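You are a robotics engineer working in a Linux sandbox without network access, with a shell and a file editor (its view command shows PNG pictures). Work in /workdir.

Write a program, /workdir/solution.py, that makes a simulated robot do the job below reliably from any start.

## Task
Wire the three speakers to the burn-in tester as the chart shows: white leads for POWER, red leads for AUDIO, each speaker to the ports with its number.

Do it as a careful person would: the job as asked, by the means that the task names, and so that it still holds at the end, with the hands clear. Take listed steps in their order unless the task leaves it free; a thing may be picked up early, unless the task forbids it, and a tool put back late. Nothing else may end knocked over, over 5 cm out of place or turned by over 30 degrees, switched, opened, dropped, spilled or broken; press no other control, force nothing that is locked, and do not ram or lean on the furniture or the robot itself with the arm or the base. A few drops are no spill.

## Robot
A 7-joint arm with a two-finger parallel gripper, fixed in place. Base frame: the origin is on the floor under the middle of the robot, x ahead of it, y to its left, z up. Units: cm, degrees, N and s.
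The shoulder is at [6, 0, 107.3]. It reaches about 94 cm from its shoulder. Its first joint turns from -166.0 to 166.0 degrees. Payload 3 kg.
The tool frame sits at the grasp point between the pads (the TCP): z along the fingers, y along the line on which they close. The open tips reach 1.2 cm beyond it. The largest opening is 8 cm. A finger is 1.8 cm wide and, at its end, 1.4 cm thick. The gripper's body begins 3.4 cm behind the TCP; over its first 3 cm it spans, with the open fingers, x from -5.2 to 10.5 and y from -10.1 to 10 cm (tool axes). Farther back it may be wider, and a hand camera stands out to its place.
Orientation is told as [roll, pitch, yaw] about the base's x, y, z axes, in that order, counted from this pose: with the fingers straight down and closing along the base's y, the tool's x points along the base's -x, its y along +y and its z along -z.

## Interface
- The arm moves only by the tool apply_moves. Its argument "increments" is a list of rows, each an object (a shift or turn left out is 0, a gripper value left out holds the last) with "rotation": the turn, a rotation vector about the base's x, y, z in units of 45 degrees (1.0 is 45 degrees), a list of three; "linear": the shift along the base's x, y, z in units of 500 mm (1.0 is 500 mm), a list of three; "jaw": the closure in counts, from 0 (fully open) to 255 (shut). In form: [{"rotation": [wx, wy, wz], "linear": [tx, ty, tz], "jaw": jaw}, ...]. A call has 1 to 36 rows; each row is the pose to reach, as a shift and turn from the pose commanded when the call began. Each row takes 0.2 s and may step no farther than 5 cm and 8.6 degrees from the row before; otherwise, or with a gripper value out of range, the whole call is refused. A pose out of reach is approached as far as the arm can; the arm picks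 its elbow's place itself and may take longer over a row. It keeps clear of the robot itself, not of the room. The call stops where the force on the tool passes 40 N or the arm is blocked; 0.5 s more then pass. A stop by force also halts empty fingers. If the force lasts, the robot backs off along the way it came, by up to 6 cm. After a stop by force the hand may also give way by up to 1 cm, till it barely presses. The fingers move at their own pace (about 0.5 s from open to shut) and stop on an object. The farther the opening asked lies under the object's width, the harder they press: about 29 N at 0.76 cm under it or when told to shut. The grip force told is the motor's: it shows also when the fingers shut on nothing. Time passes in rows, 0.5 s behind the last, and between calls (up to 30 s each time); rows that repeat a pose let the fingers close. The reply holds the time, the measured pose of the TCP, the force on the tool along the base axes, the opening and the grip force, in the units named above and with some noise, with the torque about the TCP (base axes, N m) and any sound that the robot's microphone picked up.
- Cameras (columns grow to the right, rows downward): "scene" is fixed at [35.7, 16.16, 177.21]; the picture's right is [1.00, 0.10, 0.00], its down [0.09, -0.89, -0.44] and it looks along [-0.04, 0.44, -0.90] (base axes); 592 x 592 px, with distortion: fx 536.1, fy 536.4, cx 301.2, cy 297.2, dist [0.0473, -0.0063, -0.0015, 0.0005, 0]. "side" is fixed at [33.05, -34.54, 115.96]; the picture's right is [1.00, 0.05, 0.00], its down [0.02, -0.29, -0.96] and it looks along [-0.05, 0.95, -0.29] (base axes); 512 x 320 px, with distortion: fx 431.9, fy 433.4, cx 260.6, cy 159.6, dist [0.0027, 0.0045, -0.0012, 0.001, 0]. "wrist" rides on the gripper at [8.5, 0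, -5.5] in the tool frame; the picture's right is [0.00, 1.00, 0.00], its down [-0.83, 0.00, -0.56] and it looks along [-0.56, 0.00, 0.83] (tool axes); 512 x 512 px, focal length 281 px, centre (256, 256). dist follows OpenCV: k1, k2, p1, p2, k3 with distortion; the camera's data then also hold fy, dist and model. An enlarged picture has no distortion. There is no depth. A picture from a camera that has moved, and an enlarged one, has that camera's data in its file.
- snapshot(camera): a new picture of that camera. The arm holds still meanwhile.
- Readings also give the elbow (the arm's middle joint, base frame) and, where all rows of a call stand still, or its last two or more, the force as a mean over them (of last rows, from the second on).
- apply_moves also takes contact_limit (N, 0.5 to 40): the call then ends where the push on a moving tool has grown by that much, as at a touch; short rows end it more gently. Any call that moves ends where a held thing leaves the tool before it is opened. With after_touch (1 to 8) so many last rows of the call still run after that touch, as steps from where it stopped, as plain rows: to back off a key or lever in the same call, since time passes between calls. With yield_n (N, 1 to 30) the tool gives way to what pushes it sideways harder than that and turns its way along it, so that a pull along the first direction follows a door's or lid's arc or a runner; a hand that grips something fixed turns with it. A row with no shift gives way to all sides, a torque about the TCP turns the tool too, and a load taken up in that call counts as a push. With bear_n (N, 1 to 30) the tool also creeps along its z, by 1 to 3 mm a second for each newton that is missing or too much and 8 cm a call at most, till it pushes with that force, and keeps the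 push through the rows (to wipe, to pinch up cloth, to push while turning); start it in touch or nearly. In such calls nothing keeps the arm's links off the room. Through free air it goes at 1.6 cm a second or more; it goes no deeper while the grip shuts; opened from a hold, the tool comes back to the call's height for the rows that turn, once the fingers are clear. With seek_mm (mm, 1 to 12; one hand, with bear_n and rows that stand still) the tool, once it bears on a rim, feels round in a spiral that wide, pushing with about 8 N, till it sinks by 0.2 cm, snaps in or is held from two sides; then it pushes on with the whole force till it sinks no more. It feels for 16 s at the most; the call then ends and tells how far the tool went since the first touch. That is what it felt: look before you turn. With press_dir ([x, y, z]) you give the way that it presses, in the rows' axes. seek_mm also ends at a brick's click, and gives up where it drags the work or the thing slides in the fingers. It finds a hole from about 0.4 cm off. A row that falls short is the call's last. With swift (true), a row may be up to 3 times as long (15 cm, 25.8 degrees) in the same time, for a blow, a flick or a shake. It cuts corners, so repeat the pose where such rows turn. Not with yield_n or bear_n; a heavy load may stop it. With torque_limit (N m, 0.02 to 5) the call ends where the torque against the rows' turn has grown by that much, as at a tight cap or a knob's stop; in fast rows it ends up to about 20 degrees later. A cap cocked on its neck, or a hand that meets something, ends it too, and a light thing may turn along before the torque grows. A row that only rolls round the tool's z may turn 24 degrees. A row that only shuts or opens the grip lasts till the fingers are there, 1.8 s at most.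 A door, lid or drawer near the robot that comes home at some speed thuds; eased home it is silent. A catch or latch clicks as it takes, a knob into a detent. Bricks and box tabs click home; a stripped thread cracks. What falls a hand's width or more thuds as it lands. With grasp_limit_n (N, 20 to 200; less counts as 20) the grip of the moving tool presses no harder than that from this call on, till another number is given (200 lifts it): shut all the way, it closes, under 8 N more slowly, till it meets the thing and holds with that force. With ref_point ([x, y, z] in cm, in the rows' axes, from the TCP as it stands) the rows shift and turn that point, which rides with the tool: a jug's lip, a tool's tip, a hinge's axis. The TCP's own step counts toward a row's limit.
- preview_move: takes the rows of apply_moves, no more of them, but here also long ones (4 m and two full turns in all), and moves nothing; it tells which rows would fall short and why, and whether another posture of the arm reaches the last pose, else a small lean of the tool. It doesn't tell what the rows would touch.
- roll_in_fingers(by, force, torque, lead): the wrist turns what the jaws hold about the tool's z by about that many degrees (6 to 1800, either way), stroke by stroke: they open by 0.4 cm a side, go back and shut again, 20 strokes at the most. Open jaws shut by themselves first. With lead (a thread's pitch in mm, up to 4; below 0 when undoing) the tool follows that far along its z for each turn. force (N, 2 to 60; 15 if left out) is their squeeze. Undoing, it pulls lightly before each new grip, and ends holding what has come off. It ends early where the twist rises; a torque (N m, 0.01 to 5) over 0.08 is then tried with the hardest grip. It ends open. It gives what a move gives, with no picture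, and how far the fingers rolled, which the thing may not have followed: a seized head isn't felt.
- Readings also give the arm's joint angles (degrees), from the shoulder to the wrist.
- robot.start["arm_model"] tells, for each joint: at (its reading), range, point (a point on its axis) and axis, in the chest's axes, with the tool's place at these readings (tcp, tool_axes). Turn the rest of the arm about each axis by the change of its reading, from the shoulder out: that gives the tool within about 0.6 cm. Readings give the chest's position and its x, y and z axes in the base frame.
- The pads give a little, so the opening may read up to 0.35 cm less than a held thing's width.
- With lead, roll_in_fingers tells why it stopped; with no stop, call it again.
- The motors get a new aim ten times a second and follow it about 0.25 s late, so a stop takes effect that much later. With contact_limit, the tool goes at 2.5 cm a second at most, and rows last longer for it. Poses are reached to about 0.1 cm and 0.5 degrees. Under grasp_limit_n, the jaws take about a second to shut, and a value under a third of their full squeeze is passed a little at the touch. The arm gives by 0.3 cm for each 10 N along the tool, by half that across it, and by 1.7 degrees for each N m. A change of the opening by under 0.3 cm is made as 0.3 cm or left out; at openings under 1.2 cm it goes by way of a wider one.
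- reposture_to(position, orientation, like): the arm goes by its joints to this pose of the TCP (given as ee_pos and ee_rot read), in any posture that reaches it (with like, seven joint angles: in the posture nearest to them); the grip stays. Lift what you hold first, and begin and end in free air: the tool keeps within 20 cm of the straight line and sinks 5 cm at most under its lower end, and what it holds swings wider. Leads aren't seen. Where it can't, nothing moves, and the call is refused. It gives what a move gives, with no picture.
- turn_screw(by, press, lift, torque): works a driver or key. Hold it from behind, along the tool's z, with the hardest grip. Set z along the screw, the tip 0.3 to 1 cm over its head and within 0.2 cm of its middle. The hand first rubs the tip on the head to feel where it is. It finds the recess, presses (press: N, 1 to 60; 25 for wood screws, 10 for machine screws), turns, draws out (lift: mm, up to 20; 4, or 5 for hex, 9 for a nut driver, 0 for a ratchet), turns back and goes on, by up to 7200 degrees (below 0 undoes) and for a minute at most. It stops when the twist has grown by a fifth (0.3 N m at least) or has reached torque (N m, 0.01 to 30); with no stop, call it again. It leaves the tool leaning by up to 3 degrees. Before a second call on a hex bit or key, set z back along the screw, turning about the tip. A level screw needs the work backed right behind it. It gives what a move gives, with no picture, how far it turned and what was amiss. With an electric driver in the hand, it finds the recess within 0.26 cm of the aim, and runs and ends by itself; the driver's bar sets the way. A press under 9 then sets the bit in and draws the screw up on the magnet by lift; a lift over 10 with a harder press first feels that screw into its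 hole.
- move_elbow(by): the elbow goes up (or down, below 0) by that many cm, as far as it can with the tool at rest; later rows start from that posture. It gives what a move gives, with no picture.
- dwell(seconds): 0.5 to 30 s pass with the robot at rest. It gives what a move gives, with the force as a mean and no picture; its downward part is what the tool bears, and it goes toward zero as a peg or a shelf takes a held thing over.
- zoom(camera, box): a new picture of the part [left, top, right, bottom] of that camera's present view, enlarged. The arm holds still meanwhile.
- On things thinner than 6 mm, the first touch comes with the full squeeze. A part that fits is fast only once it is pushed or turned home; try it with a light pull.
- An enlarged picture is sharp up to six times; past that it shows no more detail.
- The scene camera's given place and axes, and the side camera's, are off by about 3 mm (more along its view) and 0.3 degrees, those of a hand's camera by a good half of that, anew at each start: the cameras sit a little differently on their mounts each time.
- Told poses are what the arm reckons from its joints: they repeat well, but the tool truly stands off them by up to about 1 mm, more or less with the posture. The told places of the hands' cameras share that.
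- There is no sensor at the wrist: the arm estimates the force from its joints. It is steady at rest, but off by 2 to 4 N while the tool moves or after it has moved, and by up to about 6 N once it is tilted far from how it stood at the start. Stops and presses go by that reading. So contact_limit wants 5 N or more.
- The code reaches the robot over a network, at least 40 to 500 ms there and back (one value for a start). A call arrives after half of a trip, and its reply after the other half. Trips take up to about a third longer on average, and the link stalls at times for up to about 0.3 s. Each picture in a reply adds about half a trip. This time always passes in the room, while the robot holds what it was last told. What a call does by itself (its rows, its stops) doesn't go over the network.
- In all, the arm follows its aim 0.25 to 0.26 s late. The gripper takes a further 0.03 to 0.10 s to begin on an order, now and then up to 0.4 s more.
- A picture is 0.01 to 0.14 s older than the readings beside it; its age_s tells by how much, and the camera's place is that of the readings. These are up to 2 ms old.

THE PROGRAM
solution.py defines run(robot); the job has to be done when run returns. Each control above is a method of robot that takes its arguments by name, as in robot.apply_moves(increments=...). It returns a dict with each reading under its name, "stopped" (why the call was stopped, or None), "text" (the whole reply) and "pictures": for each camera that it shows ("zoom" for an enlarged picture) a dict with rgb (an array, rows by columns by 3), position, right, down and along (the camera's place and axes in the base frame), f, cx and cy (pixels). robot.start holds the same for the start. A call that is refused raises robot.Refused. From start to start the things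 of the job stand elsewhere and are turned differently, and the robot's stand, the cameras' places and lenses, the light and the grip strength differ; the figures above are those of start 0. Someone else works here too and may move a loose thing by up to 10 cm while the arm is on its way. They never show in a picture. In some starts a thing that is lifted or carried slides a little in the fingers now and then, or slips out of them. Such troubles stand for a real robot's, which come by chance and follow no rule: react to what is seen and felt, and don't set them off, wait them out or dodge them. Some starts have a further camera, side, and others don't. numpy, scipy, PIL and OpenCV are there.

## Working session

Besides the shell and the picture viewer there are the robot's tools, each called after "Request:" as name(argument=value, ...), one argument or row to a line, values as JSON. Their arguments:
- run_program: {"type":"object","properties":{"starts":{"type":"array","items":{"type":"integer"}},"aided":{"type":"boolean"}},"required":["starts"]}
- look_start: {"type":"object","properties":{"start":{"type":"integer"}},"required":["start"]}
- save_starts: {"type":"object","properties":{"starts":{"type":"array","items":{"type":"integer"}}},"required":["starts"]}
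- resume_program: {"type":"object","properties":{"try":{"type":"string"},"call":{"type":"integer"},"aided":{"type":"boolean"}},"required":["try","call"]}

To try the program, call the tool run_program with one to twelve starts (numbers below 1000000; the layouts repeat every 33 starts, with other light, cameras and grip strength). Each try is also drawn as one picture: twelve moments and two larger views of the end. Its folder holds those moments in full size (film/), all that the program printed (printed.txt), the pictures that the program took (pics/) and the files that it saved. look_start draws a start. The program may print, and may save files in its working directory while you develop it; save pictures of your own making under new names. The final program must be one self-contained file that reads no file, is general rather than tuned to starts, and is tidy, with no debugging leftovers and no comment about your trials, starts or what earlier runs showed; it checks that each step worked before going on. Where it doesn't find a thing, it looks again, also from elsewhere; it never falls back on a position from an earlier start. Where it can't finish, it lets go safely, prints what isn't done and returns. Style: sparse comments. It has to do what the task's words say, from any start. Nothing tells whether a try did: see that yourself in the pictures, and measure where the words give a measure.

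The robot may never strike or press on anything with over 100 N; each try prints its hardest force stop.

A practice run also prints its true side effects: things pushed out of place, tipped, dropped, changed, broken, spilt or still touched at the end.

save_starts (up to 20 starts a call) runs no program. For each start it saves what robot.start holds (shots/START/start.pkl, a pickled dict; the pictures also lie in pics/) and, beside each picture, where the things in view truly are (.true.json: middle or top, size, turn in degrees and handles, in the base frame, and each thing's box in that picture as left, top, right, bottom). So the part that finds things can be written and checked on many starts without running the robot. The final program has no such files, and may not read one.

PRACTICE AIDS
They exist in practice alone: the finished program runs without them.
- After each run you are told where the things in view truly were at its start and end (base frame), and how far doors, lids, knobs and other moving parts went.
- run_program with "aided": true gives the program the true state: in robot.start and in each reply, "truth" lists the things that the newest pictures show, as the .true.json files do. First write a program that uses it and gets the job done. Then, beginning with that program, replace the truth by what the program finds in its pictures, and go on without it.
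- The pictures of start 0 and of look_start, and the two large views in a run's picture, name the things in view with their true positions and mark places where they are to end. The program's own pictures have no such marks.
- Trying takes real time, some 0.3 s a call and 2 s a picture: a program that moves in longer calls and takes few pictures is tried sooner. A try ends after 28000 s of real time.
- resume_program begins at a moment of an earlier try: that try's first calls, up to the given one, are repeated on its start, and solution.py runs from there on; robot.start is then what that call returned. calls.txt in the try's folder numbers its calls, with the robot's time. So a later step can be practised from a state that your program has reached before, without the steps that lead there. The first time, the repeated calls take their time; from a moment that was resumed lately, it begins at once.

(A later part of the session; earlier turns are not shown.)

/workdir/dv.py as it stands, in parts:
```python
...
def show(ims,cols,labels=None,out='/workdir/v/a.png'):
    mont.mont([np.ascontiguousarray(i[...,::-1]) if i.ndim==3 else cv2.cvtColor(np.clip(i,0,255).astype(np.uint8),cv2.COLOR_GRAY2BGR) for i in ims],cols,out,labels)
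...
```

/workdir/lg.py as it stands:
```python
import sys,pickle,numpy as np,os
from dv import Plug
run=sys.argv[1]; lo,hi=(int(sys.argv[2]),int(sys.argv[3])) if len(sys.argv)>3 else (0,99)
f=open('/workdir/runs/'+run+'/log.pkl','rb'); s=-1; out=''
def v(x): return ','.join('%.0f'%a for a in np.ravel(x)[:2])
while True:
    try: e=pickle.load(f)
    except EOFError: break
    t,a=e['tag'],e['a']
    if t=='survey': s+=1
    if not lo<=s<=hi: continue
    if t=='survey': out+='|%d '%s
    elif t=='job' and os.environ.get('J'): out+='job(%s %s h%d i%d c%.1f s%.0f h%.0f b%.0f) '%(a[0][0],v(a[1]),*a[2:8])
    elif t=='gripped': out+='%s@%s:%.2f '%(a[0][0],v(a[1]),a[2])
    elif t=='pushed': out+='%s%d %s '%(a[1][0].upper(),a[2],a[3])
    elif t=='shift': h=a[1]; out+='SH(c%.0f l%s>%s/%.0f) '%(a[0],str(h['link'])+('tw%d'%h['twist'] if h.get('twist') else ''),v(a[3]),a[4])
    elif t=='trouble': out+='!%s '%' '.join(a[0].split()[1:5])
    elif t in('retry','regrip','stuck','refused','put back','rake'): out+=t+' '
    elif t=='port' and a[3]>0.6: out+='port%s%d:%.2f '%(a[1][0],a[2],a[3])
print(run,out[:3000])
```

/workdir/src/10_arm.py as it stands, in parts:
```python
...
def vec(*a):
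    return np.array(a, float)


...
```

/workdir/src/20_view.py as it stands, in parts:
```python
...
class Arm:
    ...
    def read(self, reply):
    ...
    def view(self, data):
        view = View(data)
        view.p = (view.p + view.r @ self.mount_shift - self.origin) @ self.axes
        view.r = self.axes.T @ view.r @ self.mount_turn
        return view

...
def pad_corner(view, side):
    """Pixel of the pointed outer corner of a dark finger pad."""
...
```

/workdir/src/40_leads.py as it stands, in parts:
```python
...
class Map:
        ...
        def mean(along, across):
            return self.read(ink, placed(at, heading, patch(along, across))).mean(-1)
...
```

```bash
cd /workdir; cat src/60_work.py; cat dbg.py build.sh lg.sh lgs.sh dv.py
```

```text
# ---------------------------------------------------------------- the work

def note(*a):
    pass


class Wiring:
    ROUNDS = 48

    def __init__(self, robot):
        self.robot, self.arm = robot, Arm(robot)
        self.speakers = list(SPEAKERS)
        self.done = {"tester": set(), "speaker": set()}
        self.failures, self.last_seen, self.tidied, self.ends = [], {}, 0, []
        self.survey = self.room = self.mat_edge = self.on_top = None
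        self.twist, self.twisted = 60, None

    @property
    def side(self):
        """The speakers' plugs would be in the hand's way, so the tester comes first."""
        return "speaker" if len(self.done["tester"]) == 6 or self.done["speaker"] else "tester"

    def port(self, side, index):
        kind, place = TESTER_PORTS[index]
        if side == "tester":
            return place
        return vec(self.speakers[index % 3] + (1.9 if kind == "red" else -1.9), 0, HIGH)

    def travel(self, stops):
        _, posture = self.arm.best_posture(stops)
        if posture is None:
            raise Trouble("a pose is out of reach")
        self.arm.begin(stops, posture)

    def sightings(self):
        """Pictures in which to look for the tester: those of the start, then new ones with the arm swung round."""
        pictures = self.robot.start["pictures"]
        yield from (View(pictures[camera]) for camera in ("scene", "wrist", "side") if camera in pictures)
        ahead = heading_of(self.arm.p)
        for heading in ahead + vec(0, 40, -40, 80, -80, 120, -120):
            try:
                self.travel([(raised(40 * direction(heading), self.arm.kin.shoulder[2] + 18), hand(heading, 0))])
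            except Trouble:
                continue
            yield self.arm.photo()
            yield View(self.robot.snapshot(camera="scene")["pictures"]["scene"])

    def find_tester(self):
        arm = self.arm
        for view in self.sightings():
            found = find_buttons(view, arm.kin.shoulder[2] - 18)
            if found:
                arm.shift_frame(*found)
                over_the_mat = [(vec(0, -20, 38), hand(0, 0))]
                try:
                    self.travel(over_the_mat)
                except Trouble:
                    arm.round_the_mast()
                    self.travel(over_the_mat)
                closer = find_buttons(arm.photo(), BUTTONS[2])
                note('found', *found, closer and closer[0], closer and closer[1])
                if closer:
                    return arm.shift_frame(*closer)
                arm.shift_frame(-arm.origin @ arm.axes, -found[1])
        raise Trouble("the tester was not found")

    def calibrate(self):
        arm = self.arm
        stops = [(vec(0, -24, HIGH_ABOVE), hand(0, 0)), (vec(0, -26, 11), hand(0, 0))]
        stops += [(vec(x, -10, 10.5), hand(0, 22)) for x in (-10, 0, 10)] + [(vec(10, -12, HIGH_ABOVE), hand(0, 10))]
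        self.travel(stops)
        arm.go(stops[1], gap=8.1)
        sights = [(arm.zoom_pixel((256 + 146 * side, 370), 6), side, arm.width) for side in (-1, 1)]
        arm.grip(0)
        shut = arm.zoom_pixel((256, 370), 6)
        arm.mount_shift, arm.mount_turn, miss = fit_mount(sights + [(shut, side, arm.width) for side in (-1, 1)])
        views = []
        for stop in stops[2:5]:
            arm.go(stop, gap=8.1)
            views.append(arm.zoom(vec(stop[0][0], 0, 7.5), 2.1))
        origin, yaw, res = fit_tester(views)
        note('calibrated', arm.mount_shift, miss, origin, yaw, res, views)
        arm.go(stops[5])
        arm.shift_frame(origin, yaw)

    def look_around(self):
        arm = self.arm
        self.travel([(vec(5, -17, 48), hand(0, -12))])
        views = [arm.zoom(vec(x, -12, 0), 2.6) for x in (-25, 35, 5)]
        self.survey = Map(views, (-42, 50), (-29, 10), 0.08, self.mat_edge)
        self.mat_edge = self.survey.mat_edge
        plugged = [self.port(side, i) for side in self.done for i in self.done[side]]
        self.room, self.ends = Room(self.survey, plugged), []
        for colour, group in GROUPS.items():
            waiting, loose = self.waiting(colour), len(set(group) - self.done["tester"])
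            if loose or waiting:
                self.ends += find_ends(self.survey, colour, waiting, loose, plugged, self.last_seen)
        self.last_seen = {e.port: e.plug for e in self.ends if e.port is not None and e.sure}
        note('survey', self.survey, self.ends, views)
        self.find_layers()

    def waiting(self, colour):
        return sorted(set(GROUPS[colour]) & self.done["tester"] - self.done["speaker"])

    def find_layers(self):
        """Finds out which lead lies on top wherever two cross."""
        leads = [e for i, e in enumerate(self.ends) if not any(e.same_lead(other) for other in self.ends[:i])]
        for a, b in itertools.combinations(leads, 2):
            for at in crossings(a.line, b.line) if self.side == "speaker" or None in (a.port, b.port) else ():
                if a.colour == b.colour:
                    view = self.arm.zoom(raised(at, 0.45), 6)
                    darker = (dimming(view, a, b, at) - dimming(view, b, a, at)) / (0.04 if a.colour == "red" else 0.015)
                    note('crossing', view, at, darker, [a.line, b.line])
                else:
                    darker = 2 * np.subtract(*(self.survey.read(self.survey.ink[e.colour], at[None])[0] for e in (b, a)))
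                for end in self.ends:
                    end.over += [(other, ramp(sign * darker, -1, 1)) for own, other, sign in ((a, b, 1), (b, a, -1)) if end.same_lead(own)]

    def check_ports(self):
        """Strikes off the ports that show an empty hole; tells whether there were any."""
        self.travel([(vec(0, -24, HIGH_ABOVE), hand(0, 15))])
        count = sum(map(len, self.done.values()))
        for side, index in [(side, index) for side in self.done for index in self.done[side]]:
            port = self.port(side, index)
            view = self.arm.zoom(port, 6)
            score = find_hole(view, plug_kind(side, index), port, 0.3)[1]
            note('port', view, side, index, score)
            if score > 0.8:
                self.done[side].discard(index)
        return sum(map(len, self.done.values())) < count

    def job_for(self, end):
        if self.side == "speaker":
            index = min(self.waiting(end.colour)) if end.port is None else end.port
        else:
            index = next(i for i in GROUPS[end.colour] if i not in self.done["tester"])
        return Job(end, self.side, index, self.port(self.side, index))

    def heads(self):
        """The ends that are to be plugged in at this stage, and those not told apart yet."""
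        if self.side == "speaker":
            return [e for e in self.ends if not e.loose and self.waiting(e.colour)]
        return [e for e in self.ends if e.port is None and not (e.sure and e.plug.kind == "slim" and e.mate)
                and set(GROUPS[e.colour]) - self.done["tester"]]

    def choose_job(self):
        """The best job, the ends of leads that had better be shifted first, and those that it would shut in."""
        heads, rated, easy = self.heads(), [], []
        for end in (e for e in heads if e.sure and (self.side, e.plug.kind) != ("tester", "slim")):
            job, plug = self.job_for(end), end.plug
            crowd = crowding(self.survey, plug)
            tried = self.tries_at(plug.at)
            strain = job.plan(self.arm, self.room, plug) if plug.at[1] > self.mat_edge[1] - 0.8 else np.inf
            if self.side == "tester":
                course = cKDTree(laid_course(job.index))
                buried = [e for e in heads if not end.same_lead(e) and course.query(e.line)[0].min() < 1]
                harm = sum(1.5 if e.colour == "red" else 3 for e in buried)
            else:
                buried, harm = heads, abs(self.port("tester", end.port)[0]) / 4
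            if self.on_top and plug.same_as(self.on_top, 8, 60):
                buried, harm = [], -10
            note('job', plug.kind, plug.at, round(plug.heading), job.index, round(crowd, 2), round(strain, 1), round(harm, 1), round(end.burden(), 1))
            if strain < TOO_AWKWARD:
                easy.append(end)
                if crowd < 0.25 and tried < 2:
                    rated.append((0.3 * strain + 40 * crowd + 6 * tried + harm + end.burden(), job, buried))
        hard = [e for e in heads if not any(map(e.same_lead, easy))]
        cornered = [e for e in hard if e.loose and ((abs(e.line[:, 0]) < 20) & (e.line[:, 1] > -6)).mean() > 0.5]
        if not rated:
            return None, heads, cornered
        _, job, buried = min(rated, key=lambda t: t[0])
        covering = [e for e in heads if e.loose and any(e.same_lead(other) and surely > 0.6 for other, surely in job.end.over)]
        return job, covering + [e for e in buried if (e.sure or not e.plug) and e not in covering and e in hard], cornered

    def planner(self, end, goodness):
        ports = [] if end.loose else [end.port] if end.sure or not end.plug else self.waiting(end.colour)
        return ShiftPlanner(self.arm, self.room, self.survey, goodness, self.ends, end, ports)

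    def choose_shift(self, awkward, worth):
        goodness, options = Goodness(self.arm, self.room, self.survey, self.side), []
        stuck = cKDTree([e.plug.at for e in awkward if e.plug] + [(99, 99)])
        in_the_way = [e for e in self.ends if not e.loose and e not in awkward and stuck.query(e.line[:24])[0].min() < 2.5]
        for end in awkward + in_the_way:
            options += self.planner(end, goodness).options(self.failures, end.burden() + 6 * (end in in_the_way))
        return self.best_shift(options, worth, awkward)

    def best_shift(self, options, worth, to_be_taken=()):
        best, sequels = None, {}
        for shift in sorted(options, key=lambda s: s.cost)[:300]:
            if shift.cost > (best.cost - 1 if best else worth):
                break
            if self.room.blocks(shift.stops):
                continue
            if shift.end in to_be_taken:
                key = shift.end.colour, *shift.outcome.at, shift.outcome.heading
                if key not in sequels:
                    sequels[key] = self.job_for(shift.end).plan(self.arm, self.room, shift.outcome)
                shift.cost += 0.1 * sequels[key] if sequels[key] < TOO_AWKWARD else 15
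            if best is None or shift.cost < best.cost:
                strain, shift.posture = self.arm.best_posture(shift.stops)
                shift.cost += 0.15 * strain
                if strain < TOO_AWKWARD and shift.cost < (best.cost if best else worth + 4):
                    best = shift
        return best

    def touch_down(self, p, r, clear):
        """Lowers the open fingers until they all but touch the mat."""
        arm = self.arm
        arm.go((p + 1.5 * Z, r))
        for _ in range(2):
            arm.line(p - 0.3 * Z, r, step=0.15, rest=0, contact_limit=6)
            if arm.p[2] < p[2] + clear:
                arm.line(raised(p[:2], arm.p[2] + (0.04 if arm.stopped else 0.2)), r)
                return
        raise Trouble("the fingers came down on something")

    def look_closely(self, seen):
        view = self.arm.zoom(raised(seen.at, 0.4), 2.6)
        close = Map([view], seen.at[0] + vec(-5, 5), seen.at[1] + vec(-5, 5), 0.04, self.mat_edge)
        plugs = [plug for plug in close.plugs([seen.kind] + ["on edge"] * (seen.kind != "red")) if plug.same_as(seen, 1.2, 20)]
        note('close', view, close, seen, plugs)
        if not plugs:
            raise Trouble("the plug is no longer where it was seen")
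        plug = Plug(seen.kind, plugs[0].at, plugs[0].heading)
        return plug if plugs[0].kind == "on edge" else Plug(plug.kind, plug.point(front_edge(view, plug) + 0.05), plug.heading)

    def take(self, job):
        arm, kind = self.arm, job.end.plug.kind
        stops = job.stops(job.end.plug)
        arm.begin(stops, job.posture)
        arm.go(stops[1], gap=WIDTH[kind] + 1.0)
        stops = job.stops(self.look_closely(job.end.plug))
        self.touch_down(*stops[2], 0.25)
        arm.grip(0)
        note('gripped', kind, arm.p, arm.width)
        self.check_flat(job.end)
        if not -0.13 < arm.width - GRIPPED[kind] < 0.15:
            raise Trouble("the fingers did not close on the plug")
        self.last_seen.pop(job.end.port, None)
        arm.go(*stops[3:])
        if arm.width < GRIPPED[kind] - 0.2:
            raise Trouble("the plug slipped out")

    def push(self, touch, level, limit):
        """Pushes along the port in small steps; tells whether the plug snapped home, is blocked on the rim, or is part way in."""
        arm, rest, sent, outcome = self.arm, self.arm.force.copy(), self.arm.p.copy(), "part way"
        met, load = None, np.zeros(3)
        for _ in range(30):
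            step = 0.15 * Y + (touch - arm.p) * vec(0.5, 0, 0.5) * (arm.p[1] < touch[1])
            if load[1] < -10:
                step += load * vec(0.01, 0, 0.015)
            if met is not None and arm.p[1] > met + 0.2 and level > arm.p[2] + 0.05:
                step += min(level - arm.p[2], 0.12) * Z
            sent += step
            arm.line(arm.p + step, arm.r)
            load = arm.force - rest
            met = arm.p[1] if met is None and load[1] < -2.5 else met
            note('push', arm.p - touch, load, arm.width, "snap" in arm.reply["text"], arm.stopped)
            if "snap" in arm.reply["text"]:
                outcome = "home"
            elif load[1] < -15 and arm.p[1] < met + 0.09 and arm.p[1] < touch[1] + 0.75:
                outcome = "blocked"
            if outcome != "part way" or arm.stopped or load[1] < -33 or arm.p[1] > limit:
                break
        if not arm.stopped:
            arm.line(arm.p + (arm.p - sent), arm.r)
        return outcome

    def push_from_behind(self, hole, kind, limit):
        """A stiff plug slides in the fingers, so they take it by the neck and push on its shoulders."""
        arm, r = self.arm, self.arm.r
        arm.grip(WIDTH[kind] + 0.5)
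        behind = hole - (BODY + 0.6 * TIP[kind]) * Y - r @ vec(-0.9, 0, 1.2) - 0.25 * Z
        arm.go((vec(hole[0], behind[1], arm.p[2]), r), (behind, r))
        arm.grip(0)
        note('regrip', arm.zoom_pixel((256, 352), 4), arm.width)
        return self.push(behind - Y, behind[2] + 0.12, limit) if arm.holding else "lost"

    def plug_in(self, job):
        arm, kind = self.arm, job.end.plug.kind
        r, limit = hand(0, PLUG_IN_LEAN[job.side]), -2.1 if job.side == "tester" else -1.6
        lean, back = PICK[job.side]
        view = arm.zoom_pixel((256, 352), 6)
        note('held', view, kind, job.side)
        rise = tip_rise(view, arm.p, arm.r, kind, job.side)
        tip = r @ hand(0, lean).T @ vec(0, back + TIP[kind], THICK[kind] / 2 - tip_height(lean) + rise)
        arm.go((job.port + vec(0, -5.5, -0.3), r))
        view = arm.zoom(job.port, 5)
        hole, score = find_hole(view, kind, job.port, 0.3)
        note('hole', view, hole - job.port, score)
        if score < 0.7:
            hole = job.port
        for aside, up in ((0, 0), (0, 0.17), (0, -0.17), (0.17, 0), (-0.17, 0), (0, 0.34), (0, -0.34)):
            touch = hole - tip + vec(aside, 0, up)
            arm.go((vec(arm.p[0], min(arm.p[1], touch[1] - 0.6), arm.p[2]), r), (touch - 0.6 * Y, r))
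            arm.line(touch - 0.15 * Y, r)
            outcome = self.push(touch, (hole - tip)[2] + rise - 0.08, limit)
            if outcome != "blocked":
                break
            note('retry')
        if outcome == "part way":
            outcome = self.push_from_behind(hole, kind, limit)
        note('pushed', kind, job.side, job.index, outcome)
        if outcome != "home":
            arm.go((arm.p - 3.5 * Y, r))
            raise Trouble("the plug did not snap in")
        arm.grip(WIDTH[kind] + 0.8)
        self.done[job.side].add(job.index)
        arm.go((arm.p + vec(0, -0.6, 2), r), (vec(arm.p[0], -6, arm.p[2] + 8), r), (vec(arm.p[0], -10, HIGH_ABOVE), r))

    def put_back(self, job):
        """Carries a plug that did not go in to a free spot on the mat."""
        arm = self.arm
        course = 360.0 if job.side == "speaker" and job.end.plug.heading < 0 else 0.0
        hold = Hold(0, 0, vec(arm.p[0], -12.5), course, 0, PICK[job.side][0], 0)
        arm.go((vec(arm.p[0], min(arm.p[1], -6), arm.p[2]), arm.r), (vec(arm.p[0], -11, max(arm.p[2], 10)), arm.r))
        shifts = self.planner(job.end, Goodness(arm, self.room, self.survey, job.side)).layings(hold)
        for shift in shifts:
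            stops = shift.stops[5:-2]
            if not self.room.blocks(stops) and arm.strain_from_here(stops) < TOO_AWKWARD:
                note('put back', shift.outcome.at, shift.outcome.heading)
                self.on_top = shift.outcome
                return arm.go(*stops)

    def do_job(self, job):
        self.take(job)
        try:
            self.plug_in(job)
        except Trouble:
            if self.arm.holding and job.index not in self.done[job.side]:
                self.put_back(job)
            raise

    def do_shift(self, shift):
        arm, stops = self.arm, shift.stops
        note('shift', shift.cost, dict(vars(shift.hold), twist=shift.twist), stops[-2][0], shift.outcome.at, shift.outcome.heading)
        arm.begin(stops, shift.posture)
        arm.go(stops[1], gap=shift.hold.gap)
        self.touch_down(*stops[2], 0.6)
        arm.grip(0)
        note('gripped', 'cable', arm.p, arm.width)
        if not arm.holding:
            raise Trouble("the fingers missed the lead")
        if shift.hold.link == 0 and not shift.twist:
            self.check_flat(shift.end)
        arm.go(*stops[3:-1 if shift.twist else -2], **({"contact_limit": 7} if shift.tied else {}))
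        if shift.twist:
            arm.grip(4)
            arm.go(stops[-1])
        self.let_go()

    def rake(self, end):
        """Draws a lead away from the tester's foot, if the fingers can get at it."""
        arm, line = self.arm, resample(end.line, 1.0)
        cost = [10 * max(at[1], -3.3) + 0.05 * abs(i - len(line) / 2) + 5 * self.tries_at(at) for i, at in enumerate(line)]
        for at in line[np.argsort(cost)]:
            stops = raking_stops(at)
            if at[1] < -7 or self.room.blocks([(p - 0.6 * Y, r) for p, r in stops]):
                continue
            strain, posture = arm.best_posture(stops)
            if strain < TOO_AWKWARD:
                note('rake', at, strain)
                self.failures.append(at)
                arm.begin(stops, posture)
                arm.go(stops[1], gap=0)
                self.touch_down(*stops[2], 1.0)
                arm.go(*stops[3:5], contact_limit=12)
                arm.go(stops[5])
                self.let_go()
                return True
        return False

    def tries_at(self, at):
        return sum(np.linalg.norm(at - failure) < 2.5 for failure in self.failures)

    def check_flat(self, end):
        """A white plug that stands on its edge or on a corner tells by its width in the fingers."""
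        width = self.arm.width
        if end.colour == "white" and (0.55 < width < 1 or end.port is not None and 1.25 < width < 1.45):
            self.twisted = self.arm.p[:2]
            raise Trouble("the plug does not lie flat")

    def untwist(self, end):
        """Lets the plug go from a rolled hand; which way round is found by trial."""
        planner = self.planner(end, Goodness(self.arm, self.room, self.survey, self.side))
        for _ in range(2):
            self.twist *= -1
            shift = self.best_shift(planner.untwistings(self.twist), 90)
            if shift:
                self.on_top = shift.outcome
                return self.do_shift(shift)

    def let_go(self):
        """Lays down what the fingers hold, and rises clear."""
        arm = self.arm
        lean = np.degrees(np.arccos(min(1, -arm.r[2, 2])))
        if arm.holding and arm.p[2] > tip_height(lean) + 0.6:
            if arm.p[1] > -11 and arm.p[2] > 7:
                arm.line(vec(arm.p[0], -12, arm.p[2]))
            arm.line(raised(arm.p[:2], min(arm.p[2], 6)), contact_limit=15 if arm.p[2] < 9 else 40, rest=0)
            arm.line(raised(arm.p[:2], tip_height(lean) + 0.25), contact_limit=8, rest=0, step=0.4)
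        arm.grip(max(arm.width, 1.0) + 0.8)
        if abs(arm.p[0]) < 18 and arm.p[1] > -5 and arm.p[2] > 2.5:
            arm.line(vec(arm.p[0], -6, arm.p[2] + 3))
        arm.line(raised(arm.p[:2], max(arm.p[2], HOVER)))
        arm.line(raised(nearer(arm.p), max(arm.p[2], HIGH_ABOVE)))

    def step(self):
        """Looks, and then plugs one end in or moves a lead to where it can be taken; False if there is no way on."""
        self.look_around()
        twisted, self.twisted = self.twisted, None
        for end in self.ends if twisted is not None else ():
            if end.plug and np.linalg.norm(end.plug.at - twisted) < 2:
                self.untwist(end)
                return True
        job, awkward, cornered = self.choose_job()
        if job is None and any(e.plug is None for e in self.ends) and self.check_ports():
            return True
        shift = None
        if cornered and (job is None or self.tidied < 4):
            shift = self.choose_shift(cornered, 20)
            if not shift and self.rake(cornered[0]):
                self.tidied += 1
                return True
        if not shift and awkward and (job is None or self.tidied < 2):
            shift = self.choose_shift(awkward, 10 + job.end.burden() if job else 90)
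        self.on_top = shift and shift.outcome
        if shift:
            self.tidied += 1
            self.failures.append(shift.hold.at)
            self.do_shift(shift)
        elif job:
            self.failures.append(job.end.plug.at)
            self.do_job(job)
            self.failures, self.tidied = [], 0
        return bool(job or shift)

    def work(self):
        self.find_tester()
        self.calibrate()
        idle = 0
        for _ in range(self.ROUNDS):
            try:
                if len(self.done["speaker"]) == 6 and not self.check_ports():
                    break
                idle = 0 if self.step() else idle + 1
                if idle == 2:
                    note('stuck')
                    break
            except Trouble as trouble:
                note('trouble', str(trouble), self.arm.stopped)
                self.let_go()

    def report(self):
        missing = [f"the {'POWER' if i < 3 else 'AUDIO'} lead {i % 3 + 1} is not in the {side}"
                   for side in self.done for i in range(6) if i not in self.done[side]]
        print("Not done: " + "; ".join(missing) + "." if missing else "All six leads are plugged in at both ends.")


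def run(robot):
    wiring = Wiring(robot)
    try:
        wiring.work()
    except (Trouble, robot.Refused) as trouble:
        print("Stopped:", trouble)
        if wiring.arm.holding:
            wiring.let_go()
    wiring.report()


import pickle, time, os
np.set_printoptions(precision=2,suppress=True,linewidth=200)
_n=[0]; _W=[None]
def _plain(x):
    if isinstance(x,Map): return None
    if isinstance(x,View): return dict(vars(x),rgb=cv2.imencode('.png',x.rgb)[1],_view=1)
    if isinstance(x,(Plug,End)): return {k:_plain(v) for k,v in vars(x).items()}
    if isinstance(x,(list,tuple)): return [_plain(v) for v in x]
    return x
def note(tag,*a):
    w=_W[0]; arm=w.arm; extra=None
    if tag in TRUTH and 'truth' in w.robot.start:
        t=w.robot.snapshot(camera='wrist').get('truth')
        if t: extra=[(x['name'].split()[0],(vec(*x['centre'])-arm.origin)@arm.axes,wrap(x['yaw']-rotvec(arm.axes)[2]),x['tilt'],x.get('foot_top_z')) for x in t if 'plug' in x['name']]
    txt=[x for x in a if isinstance(x,(str,int,float,np.ndarray,np.number,np.bool_,dict,type(None)))]
    if tag=='survey': txt=['%s%s@%s:%.0f'%(e.plug.kind[0] if e.plug else '?','' if e.port is None else e.port,e.plug.at.round() if e.plug else '',e.margin) for e in a[1]]
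    if tag=='close': txt=[(p.at-a[2].at,round(p.heading-a[2].heading)) for p in a[3]]
    with open('log.txt','a') as f: print('%d t%.0f'%(_n[0],arm.reply['time_s']),tag,*[('%.2f'%x if isinstance(x,float) else x) for x in txt],file=f)
    with open('log.pkl','ab') as f: pickle.dump(dict(n=_n[0],tag=tag,a=_plain(a),p=arm.p,r=arm.r,q=arm.q,width=arm.width,truth=extra,origin=arm.origin,axes=arm.axes,done={k:set(v) for k,v in w.done.items()},mat_edge=w.mat_edge,shoulder=arm.kin.shoulder),f)
    _n[0]+=1
TRUTH=('close','held','pushed')
def run(robot):
    _W[0]=Wiring(robot)
    try:
        _W[0].work(); print('DONE',sum(map(len,_W[0].done.values())))
    except Exception:
        import traceback
        with open('log.txt','a') as f: f.write(traceback.format_exc())
        print('CRASH',traceback.format_exc().splitlines()[-1])
#!/bin/sh
cd /workdir; cat src/*.py dbg.py "$@" > solution.py; python3 -c "import ast;ast.parse(open('/workdir/solution.py').read())"
#!/bin/sh
python3 /workdir/lg.py "$@"
#!/bin/sh
for d in /workdir/runs/$1_start*; do ./lg.sh $(basename $d) | sed -E 's/\|[0-9]+ [rws]@[-0-9,]+:[0-9.]+ ([TS][0-9]) home /\1 /g; s/c@[-0-9,]+:[0-9.]+ //g'; done
import pickle,glob,sys,json,os,time,mont
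for _f in sorted(glob.glob('/workdir/src/*.py')): exec(compile(open(_f).read(),_f,'exec'))
np.set_printoptions(precision=2,suppress=True,linewidth=200)
def asview(d):
    v=View.__new__(View); v.__dict__.update(d); return v
def loadlog(run):
    o,M,log=pickle.load(open(run+'/log.pkl','rb'))
    return o,M,[(l[0],asview(l[1]))+l[2:] if isinstance(l[1],dict) and 'rgb' in l[1] else l for l in log]
def show(ims,cols,labels=None,out='/workdir/v/a.png'):
    mont.mont([np.ascontiguousarray(i[...,::-1]) if i.ndim==3 else cv2.cvtColor(np.clip(i,0,255).astype(np.uint8),cv2.COLOR_GRAY2BGR) for i in ims],cols,out,labels)
def _rv(x):
    if isinstance(x,dict) and x.get('_view'):
        d=dict(x); d['rgb']=cv2.imdecode(d['rgb'],1); return asview(d)
    if isinstance(x,list): return [_rv(v) for v in x]
    return x
def load(run,tags=None):
    if not run.startswith('runs'): run='runs/'+run
    out=[]
    with open('/workdir/'+run+'/log.pkl','rb') as f:
        while True:
            try: e=pickle.load(f)
            except EOFError: break
            if tags is None or e['tag'] in tags: e['a']=_rv(e['a']); out.append(e)
    return out
def asplug(d): return d and Plug(d['kind'],d['at'],d['heading'],d['score'])
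def surveys(run):
    for e in load(run,['survey']):
        yield e, Map(e['a'][2],(-42,50),(-29,10),0.08,e['mat_edge'])
def drawmap(m,ends,scale=0.7):
    im=np.clip(m.rgb,0,255).astype(np.uint8).copy()
    for d in ends:
        d=d if isinstance(d,dict) else dict(vars(d),plug=d.plug and vars(d.plug))
        col=(0,255,0) if d['margin']>4 else (255,255,0)
        cv2.polylines(im,[(m.cell(np.array(d.get('line',d.get('cable'))))).astype(np.int32)],False,col,1)
        if d['plug']:
            p=asplug(d['plug']); c=m.cell(p.at).astype(int); t=m.cell(p.point(2.5)).astype(int)
            cv2.line(im,tuple(map(int,c)),tuple(map(int,t)),(0,0,0),2)
    im=im[::-1].copy()
    for d in ends:
        d=d if isinstance(d,dict) else dict(vars(d),plug=d.plug and vars(d.plug))
        if d['plug']:
            c=m.cell(d['plug']['at']).astype(int); cv2.putText(im,'%s%s:%.0f'%(d['plug']['kind'][0],'' if d['port'] is None else d['port'],d['margin']),(int(c[0])+10,int(im.shape[0]-c[1])-10),0,0.6,(255,255,0),2)
    return cv2.resize(im,None,fx=scale,fy=scale,interpolation=cv2.INTER_AREA)
```

```bash
cd /workdir; for d in runs/033_*; do echo $d; head -2 $d/log.txt | cut -c1-200; done; ./lg.sh 033_start135 | cut -c1-200 | grep -v survey | head -80; ls runs/033_start135 | head -30
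```

```text
runs/033_start132
0 t2 found [42.12 62.78 73.37] -45.04 [ 0.56 -0.12  0.33] -0.22
1 t19 calibrated [0.03 0.29 0.22] 4.65 [0.01 0.5  0.34] 0.12 0.14
runs/033_start133
0 t2 found [43.24 55.33 74.11] -44.98 [-0.53 -0.64 -0.43] 0.15
1 t15 calibrated [-0.06  0.21  0.21] 2.91 [0.04 0.32 0.3 ] -0.29 0.22
runs/033_start135
0 t2 found [74.53 19.36 73.3 ] -89.93 [ 0.69  0.2  -0.13] -0.34
1 t16 calibrated [-0.1   0.4   0.48] 82.00 [0.02 0.79 0.56] 0.65 0.66
runs/033_start136
0 t3 found [35.5  63.21 73.26] -44.85 [ 0.45 -0.36  0.43] -0.38
1 t14 calibrated [-0.13 -0.13  0.08] 3.70 [0.14 0.13 0.29] 0.27 0.24
runs/033_start137
0 t2 found [39.01 66.26 73.59] -45.24 [ 0.41 -0.08  0.11] 0.28
1 t16 calibrated [ 0.18 -0.03  0.16] 5.31 [-0.17  0.15  0.29] -0.21 0.14
runs/033_start146
0 t2 found [74.37 24.34 74.04] -89.83 [ 0.13 -0.09 -0.72] 0.20
1 t16 calibrated [-0.17  0.16 -0.15] 2.91 [0.19 0.1  0.67] -0.22 0.19
runs/033_start149
0 t3 found [39.73 59.49 73.61] -45.22 [ 0.28 -0.6  -0.15] 0.47
1 t13 calibrated [ 0.09 -0.05 -0.1 ] 4.52 [-0.23 -0.27  0.5 ] -0.59 0.78
runs/033_start150
0 t4 found [35.75 64.93 73.67] 0.02 [ 0.59 -0.69  0.12] 0.09
1 t15 calibrated [0.23 0.03 0.24] 7.04 [-0.29  0.14  0.27] 0.10 0.25
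runs/033_start154
0 t2 found [50.14 62.66 73.44] -45.22 [-0.09 -0.41 -0.3 ] 0.51
1 t18 calibrated [-0.06  0.17 -0.33] 2.84 [0.09 0.07 0.83] -0.61 0.45
runs/033_start155
0 t1 found [39.17 59.27 73.28] -45.06 [ 0.08 -0.45  0.59] 0.08
1 t14 calibrated [-0.2   0.05  0.38] 3.23 [0.18 0.24 0.11] -0.01 0.33
runs/033_start156
0 t1 found [70.02  9.06 73.19] -89.96 [ 0.04 -0.74  0.11] -0.06
1 t14 calibrated [-0.    0.14  0.01] 3.63 [0.04 0.18 0.62] 0.12 0.34
runs/033_start158
0 t2 found [69.46 23.37 73.66] -90.34 [-0.77 -0.01 -0.36] 0.33
1 t16 calibrated [-0.08  0.12 -0.24] 2.30 [ 0.12 -0.02  0.7 ] 0.06 0.18
033_start135 |0 !plug is no longer |1 !plug is no longer |2 !plug is no longer |3 !plug is no longer |4 !plug is no longer |5 SH(c12 l0>-20,-17/105) c@-25,-2:1.54 |6 !plug is no longer |7 !plug is no 
calls.txt
film
film.png
log.pkl
log.txt
pics
printed.txt
solution.py
```

```bash
cd /workdir; cat t15.py; ls runs/033_start135/pics | head -20; head -20 runs/033_start135/calls.txt | cut -c1-150; ./lg.sh 033_start135 | fold -w 220 | head
```

```text
from dv import *
class V: pass
ims=[];lab=[]
for run in ('030_start115','030_start127','030_start112','030_start120'):
    fs=sorted(glob.glob('runs/%s/pics/*zoom*.png'%run))[:3]
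    for f,side in zip(fs+fs[-1:],(-1,1,-1,1)):
        v=V(); v.rgb=cv2.imread(f)[...,::-1].copy(); c=pad_corner(v,side); im=v.rgb.copy(); cv2.circle(im,(int(c[0]),int(c[1])),6,(255,0,0),1)
        x,y=np.clip(c.astype(int),90,420); ims.append(im[y-90:y+90,x-90:x+90]); lab.append('%s %d,%d'%(run[-3:],*c))
show(ims,8,lab)
000_scene.json
000_scene.png
000_side.json
000_side.png
000_wrist.json
000_wrist.png
002_wrist.json
002_wrist.png
006_zoom.json
006_zoom.png
007_zoom.json
007_zoom.png
009_zoom.json
009_zoom.png
012_zoom.json
012_zoom.png
014_zoom.json
014_zoom.png
016_zoom.json
016_zoom.png
1 1.7 s reposture_to
2 2.0 s snapshot
3 3.8 s reposture_to
4 5.6 s apply_moves
5 5.8 s zoom
6 6.3 s zoom
7 8.1 s apply_moves
8 8.4 s zoom
9 11.9 s apply_moves
10 12.2 s zoom
11 14.0 s apply_moves
12 14.3 s zoom
13 16.0 s apply_moves
14 16.3 s zoom
15 18.5 s apply_moves
16 20.9 s reposture_to
17 21.3 s zoom
18 21.7 s zoom
19 22.2 s zoom
20 24.7 s zoom
033_start135 |0 !plug is no longer |1 !plug is no longer |2 !plug is no longer |3 !plug is no longer |4 !plug is no longer |5 SH(c12 l0>-20,-17/105) c@-25,-2:1.54 |6 !plug is no longer |7 !plug is no longer |8 !plug is n
o longer |9 !plug is no longer |10 !plug is no longer |11 !plug is no longer |12 !plug is no longer |13 !plug is no longer |14 SH(c2 l4>30,-19/-90) !fingers came down on |15 SH(c2 l4>5,-19/90) c@10,-19:0.29 |16 SH(c2 l6>
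30,-19/-90) c@29,-19:0.29 |17 SH(c2 l4>30,-19/-90) !fingers came down on |18 SH(c2 l4>-15,-19/90) c@-16,-16:0.26 |19 !plug is no longer |20 !plug is no longer |21 !plug is no longer |22 SH(c2 l4>-15,-19/90) c@-11,-19:0.2
9 |23 SH(c3 l7>-15,-19/90) !fingers came down on |24 SH(c4 l0>-15,-19/90) c@15,-20:1.18 |25 SH(c5 l4>-15,-19/90) c@-11,-17:0.35 |26 SH(c4 l10>-15,-19/90) !fingers came down on |27 SH(c5 l4>30,-19/-90) !fingers came down 
on |28 SH(c5 l4>-20,-15/105) c@-29,-24:0.29 |29 SH(c5 l14>-15,-19/90) c@-1,-19:0.29 |30 rake !arm did not get |31 SH(c2 l0>-12,-19/90) !fingers came down on |32 SH(c5 l4>-15,-19/90) c@-12,-4:0.29 |33 SH(c10 l0>18,-19/90)
 !fingers came down on |34 SH(c7 l7>18,-19/90) !fingers came down on |35 SH(c7 l0>10,-19/90) !fingers came down on |36 SH(c5 l4>10,-19/90) c@-27,-10:0.32 |37 !plug is no longer |38 SH(c4 l6>10,-19/90) !fingers came down 
on |39 SH(c6 l0>10,-19/90) !fingers came down on |40 SH(c7 l6>12,-19/90) !fingers came down on |41 SH(c8 l0>10,-19/90) !fingers came down on |42 SH(c9 l0>10,-19/90) !fingers came down on |43 SH(c6 l8>-15,-19/90) !fingers
 came down on |44 SH(c11 l6>12,-19/90) !fingers came down on |45 SH(c5 l4>-15,-19/90) c@-13,-15:0.32 |46 SH(c6 l4>-20,-15/105) c@-16,-14:0.29 |47 SH(c12 l10>15,-19/90) !fingers came down on 
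```

```bash
cd /workdir; cat > t17.py <<'E'
from dv import *
class V: pass
ims=[];lab=[]
for run in sys.argv[1:]:
    fs=sorted(glob.glob('runs/%s/pics/*zoom*.png'%run))[:3]
    for f,side in zip(fs+fs[-1:],(-1,1,-1,1)):
        v=V(); v.rgb=cv2.imread(f)[...,::-1].copy(); c=pad_corner(v,side); im=v.rgb.copy(); cv2.circle(im,(int(c[0]),int(c[1])),8,(255,0,0),2)
        ims.append(cv2.resize(im,(340,340))); lab.append('%s %d,%d'%(run[-3:],*c))
show(ims,4,lab)
E
python3 t17.py 033_start135 033_start150
python3 - <<'E'
import cv2,glob
for r in ('033_start135','033_start150'):
  for f in sorted(glob.glob('/workdir/runs/%s/pics/*zoom*.png'%r))[:1]: print(cv2.imread(f).shape)
E
```

```text
(512, 512, 3)
(512, 512, 3)
```

View /workdir/v/a.png

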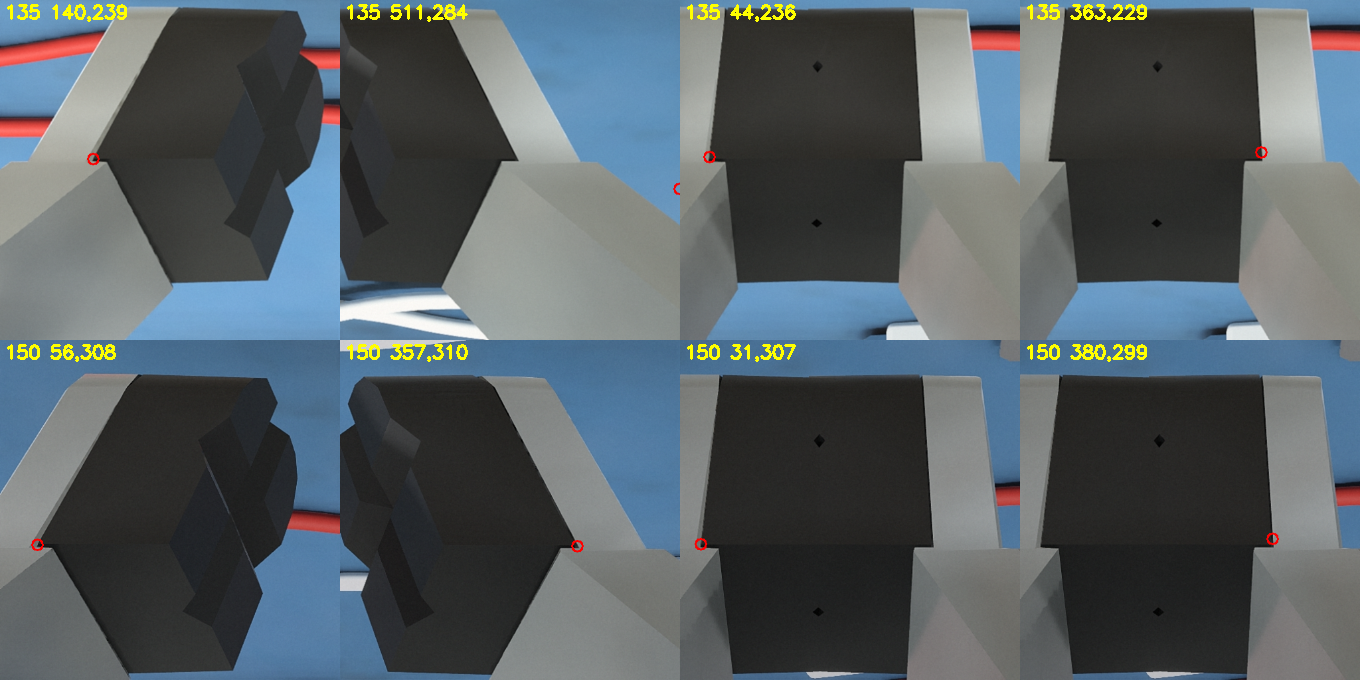

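```bash
cd /workdir; cat ed.py; cat > t18.py <<'E'
from dv import *
class V: pass
def pad2(view, side):
    value = cv2.GaussianBlur(view.rgb.max(2).astype(np.float32), (0, 0), 1)
    level = np.percentile(value, 15)
    for _ in range(2):
        _, labels, stats, _ = cv2.connectedComponentsWithStats((value < 1.45 * level + 8).astype(np.uint8))
        pad = labels == 1 + stats[1:, 4].argmax()
        level = np.percentile(value[pad], 65)
    rows, cols = np.nonzero(pad[130:430])
    tip = cols * side >= (cols * side).max() - 1
    return vec((cols * side).max() * side, 130 + rows[tip].mean())
def pad3(view, side):
    value = cv2.GaussianBlur(view.rgb.max(2).astype(np.float32), (0, 0), 1)
    level = np.percentile(value, 15)
    for _ in range(2):
        _, labels, stats, _ = cv2.connectedComponentsWithStats((value < 1.45 * level + 8).astype(np.uint8))
        pad = labels == 1 + stats[1:, 4].argmax()
        level = np.percentile(value[pad], 65)
    rows, cols = np.nonzero(pad)
    tip = (side * cols + 0.12 * rows).argmax()
    return vec(cols[tip], rows[tip])
for d in sorted(glob.glob('runs/02[5-9]_start*')+glob.glob('runs/03*_start*')):
    fs=sorted(glob.glob(d+'/pics/*zoom*.png'))[:3]
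    if len(fs)<3 or 'calibrated' not in open(d+'/log.txt').read(400): continue
    s=''
    for f,side in zip(fs+fs[-1:],(-1,1,-1,1)):
        v=V(); v.rgb=cv2.imread(f)[...,::-1].copy(); c=pad_corner(v,side)
        s+=' | %d,%d %+d%+d %+d%+d'%(*c,*(pad2(v,side)-c),*(pad3(v,side)-c))
    print(d[5:],s)
E
python3 t18.py
```

```text
def sub(path,old,new,count=1):
    path='/workdir/src/'+path; s=open(path).read(); assert old in s,(path,old[:60]); open(path,'w').write(s.replace(old,new,count))
def cut(path,a,b,new):
    path='/workdir/src/'+path; s=open(path).read(); i=s.index(a); j=s.index(b,i) if b else len(s); open(path,'w').write(s[:i]+new+s[j:])
028_start37  | 0,297 +0+0 +0+7 | 465,301 +0+0 +0+2 | 60,296 +0+0 +0+6 | 398,293 +0+0 +0+9
030_start105  | 0,287 +0+0 +0+18 | 511,292 +0+0 +0+8 | 75,296 -1+3 -1+4 | 426,296 +0+0 +0+4
030_start107  | 19,252 -1+0 -1+1 | 511,241 +0+0 +0+11 | 96,244 -1+3 -1+7 | 441,247 +0+0 +0+4
030_start109  | 47,297 +0+0 +0+1 | 464,295 +0+0 +0+1 | 89,292 +0+0 +0+7 | 420,292 +0+0 +0+3
030_start111  | 57,250 +0+0 +0+1 | 504,250 +1+0 +1+1 | 116,241 -1+4 -1+10 | 449,243 +1+2 +1+7
030_start112  | 0,288 +0+0 +0+38 | 471,301 +1+0 +1+0 | 47,302 +0+0 +0+3 | 393,296 +0+0 +0+8
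030_start115  | 0,318 +0+0 +0+71 | 511,322 +0+0 +0+18 | 58,334 +0+1 +0+6 | 418,334 +0+0 +0+5
030_start117  | 22,240 +0+0 +0+1 | 470,235 +0+0 +0+1 | 79,235 +0+0 +0+4 | 413,229 +1+3 +1+8
030_start118  | 44,257 +0+0 +0+1 | 484,253 +1+0 +1+2 | 97,250 +0+0 +0+7 | 431,248 +0+0 +0+8
030_start120  | 0,234 +0+0 +0+6 | 452,241 +0+0 +0+1 | 54,236 -1+2 +26+239 | 393,234 +0-1 +0+6
030_start124  | 0,300 +0+0 +0+12 | 480,304 +0+0 +0+1 | 62,303 +0+0 +0+5 | 406,300 +0+0 +0+7
030_start127  | 27,302 +0+0 +0+1 | 511,282 +0+0 +0+73 | 118,295 +0+0 +0+9 | 468,296 +0+0 +0+7
030_start129  | 21,246 +0+0 +0+1 | 504,248 +0+0 +0+2 | 90,243 +0+0 +0+5 | 432,240 +0+0 +0+8Traceback (most recent call last):
  File "/workdir/t18.py", line 25, in <module>
    if len(fs)<3 or 'calibrated' not in open(d+'/log.txt').read(400): continue
                                        ~~~~^^^^^^^^^^^^^^
FileNotFoundError: [Errno 2] No such file or directory: 'runs/032_start115/log.txt'
```

```bash
cd /workdir; sed -i "s#glob.glob('runs/02\[5-9\]_start\*')+glob.glob('runs/03\*_start\*')#glob.glob('runs/033_start*')#" t18.py; python3 t18.py; grep -n "PAD_CORNER\|EYE" *.py | grep -v "^solution\|^keep" | head
```

```text
033_start132  | 103,252 +0+0 +0+2 | 397,250 +0+0 +0+1 | 76,247 -1+2 -1+6 | 422,243 +1+3 +1+9
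033_start133  | 122,262 +0+0 +0+2 | 416,268 +0+0 +0+1 | 93,262 +0+0 +0+4 | 440,261 +0+0 +0+6
033_start135  | 140,239 +0+0 +0+1 | 511,284 -244-44 -244-43 | 44,236 -1+2 -1+4 | 363,229 +1+5 +1+10
033_start136  | 154,324 +0+0 +0+1 | 412,330 +0+0 +0+1 | 110,320 +0+1 +0+6 | 452,323 +0+0 +0+4
033_start137  | 78,314 +0+0 +0+0 | 358,314 -1+0 -1+0 | 45,309 +0+0 +0+6 | 389,305 +0+0 +0+10
033_start146  | 193,250 +0+0 -193-217 | 393,242 +0+0 +0+2 | 128,241 +0-1 +11+111 | 458,241 +0+0 +0+6
033_start149  | 132,294 +0+0 +0+2 | 347,291 +0+0 +0+2 | 72,293 +0+0 +0+2 | 408,286 +0+0 +0+8
033_start150  | 56,308 +0+0 +0+1 | 357,310 +0+0 +0+1 | 31,307 +0+0 +0+2 | 380,299 +0+0 +0+10
033_start154  | 189,230 +0+0 +0+0 | 350,229 +0+0 +0+1 | 104,225 -1+4 -1+5 | 429,226 +0-1 +0+4
033_start155  | 132,319 +0+0 +0+2 | 472,316 +0+0 +0+1 | 123,312 +0+0 +0+7 | 477,312 +0+0 +0+6
033_start156  | 137,265 +0+0 +0+0 | 376,265 +1+0 +1+1 | 88,260 -1+3 -1+5 | 426,258 +0+0 +0+8
033_start158  | 183,247 +0+0 +0+2 | 364,245 +1+0 +1+2 | 109,243 +0+0 +0+5 | 437,242 +0-1 +0+5
```

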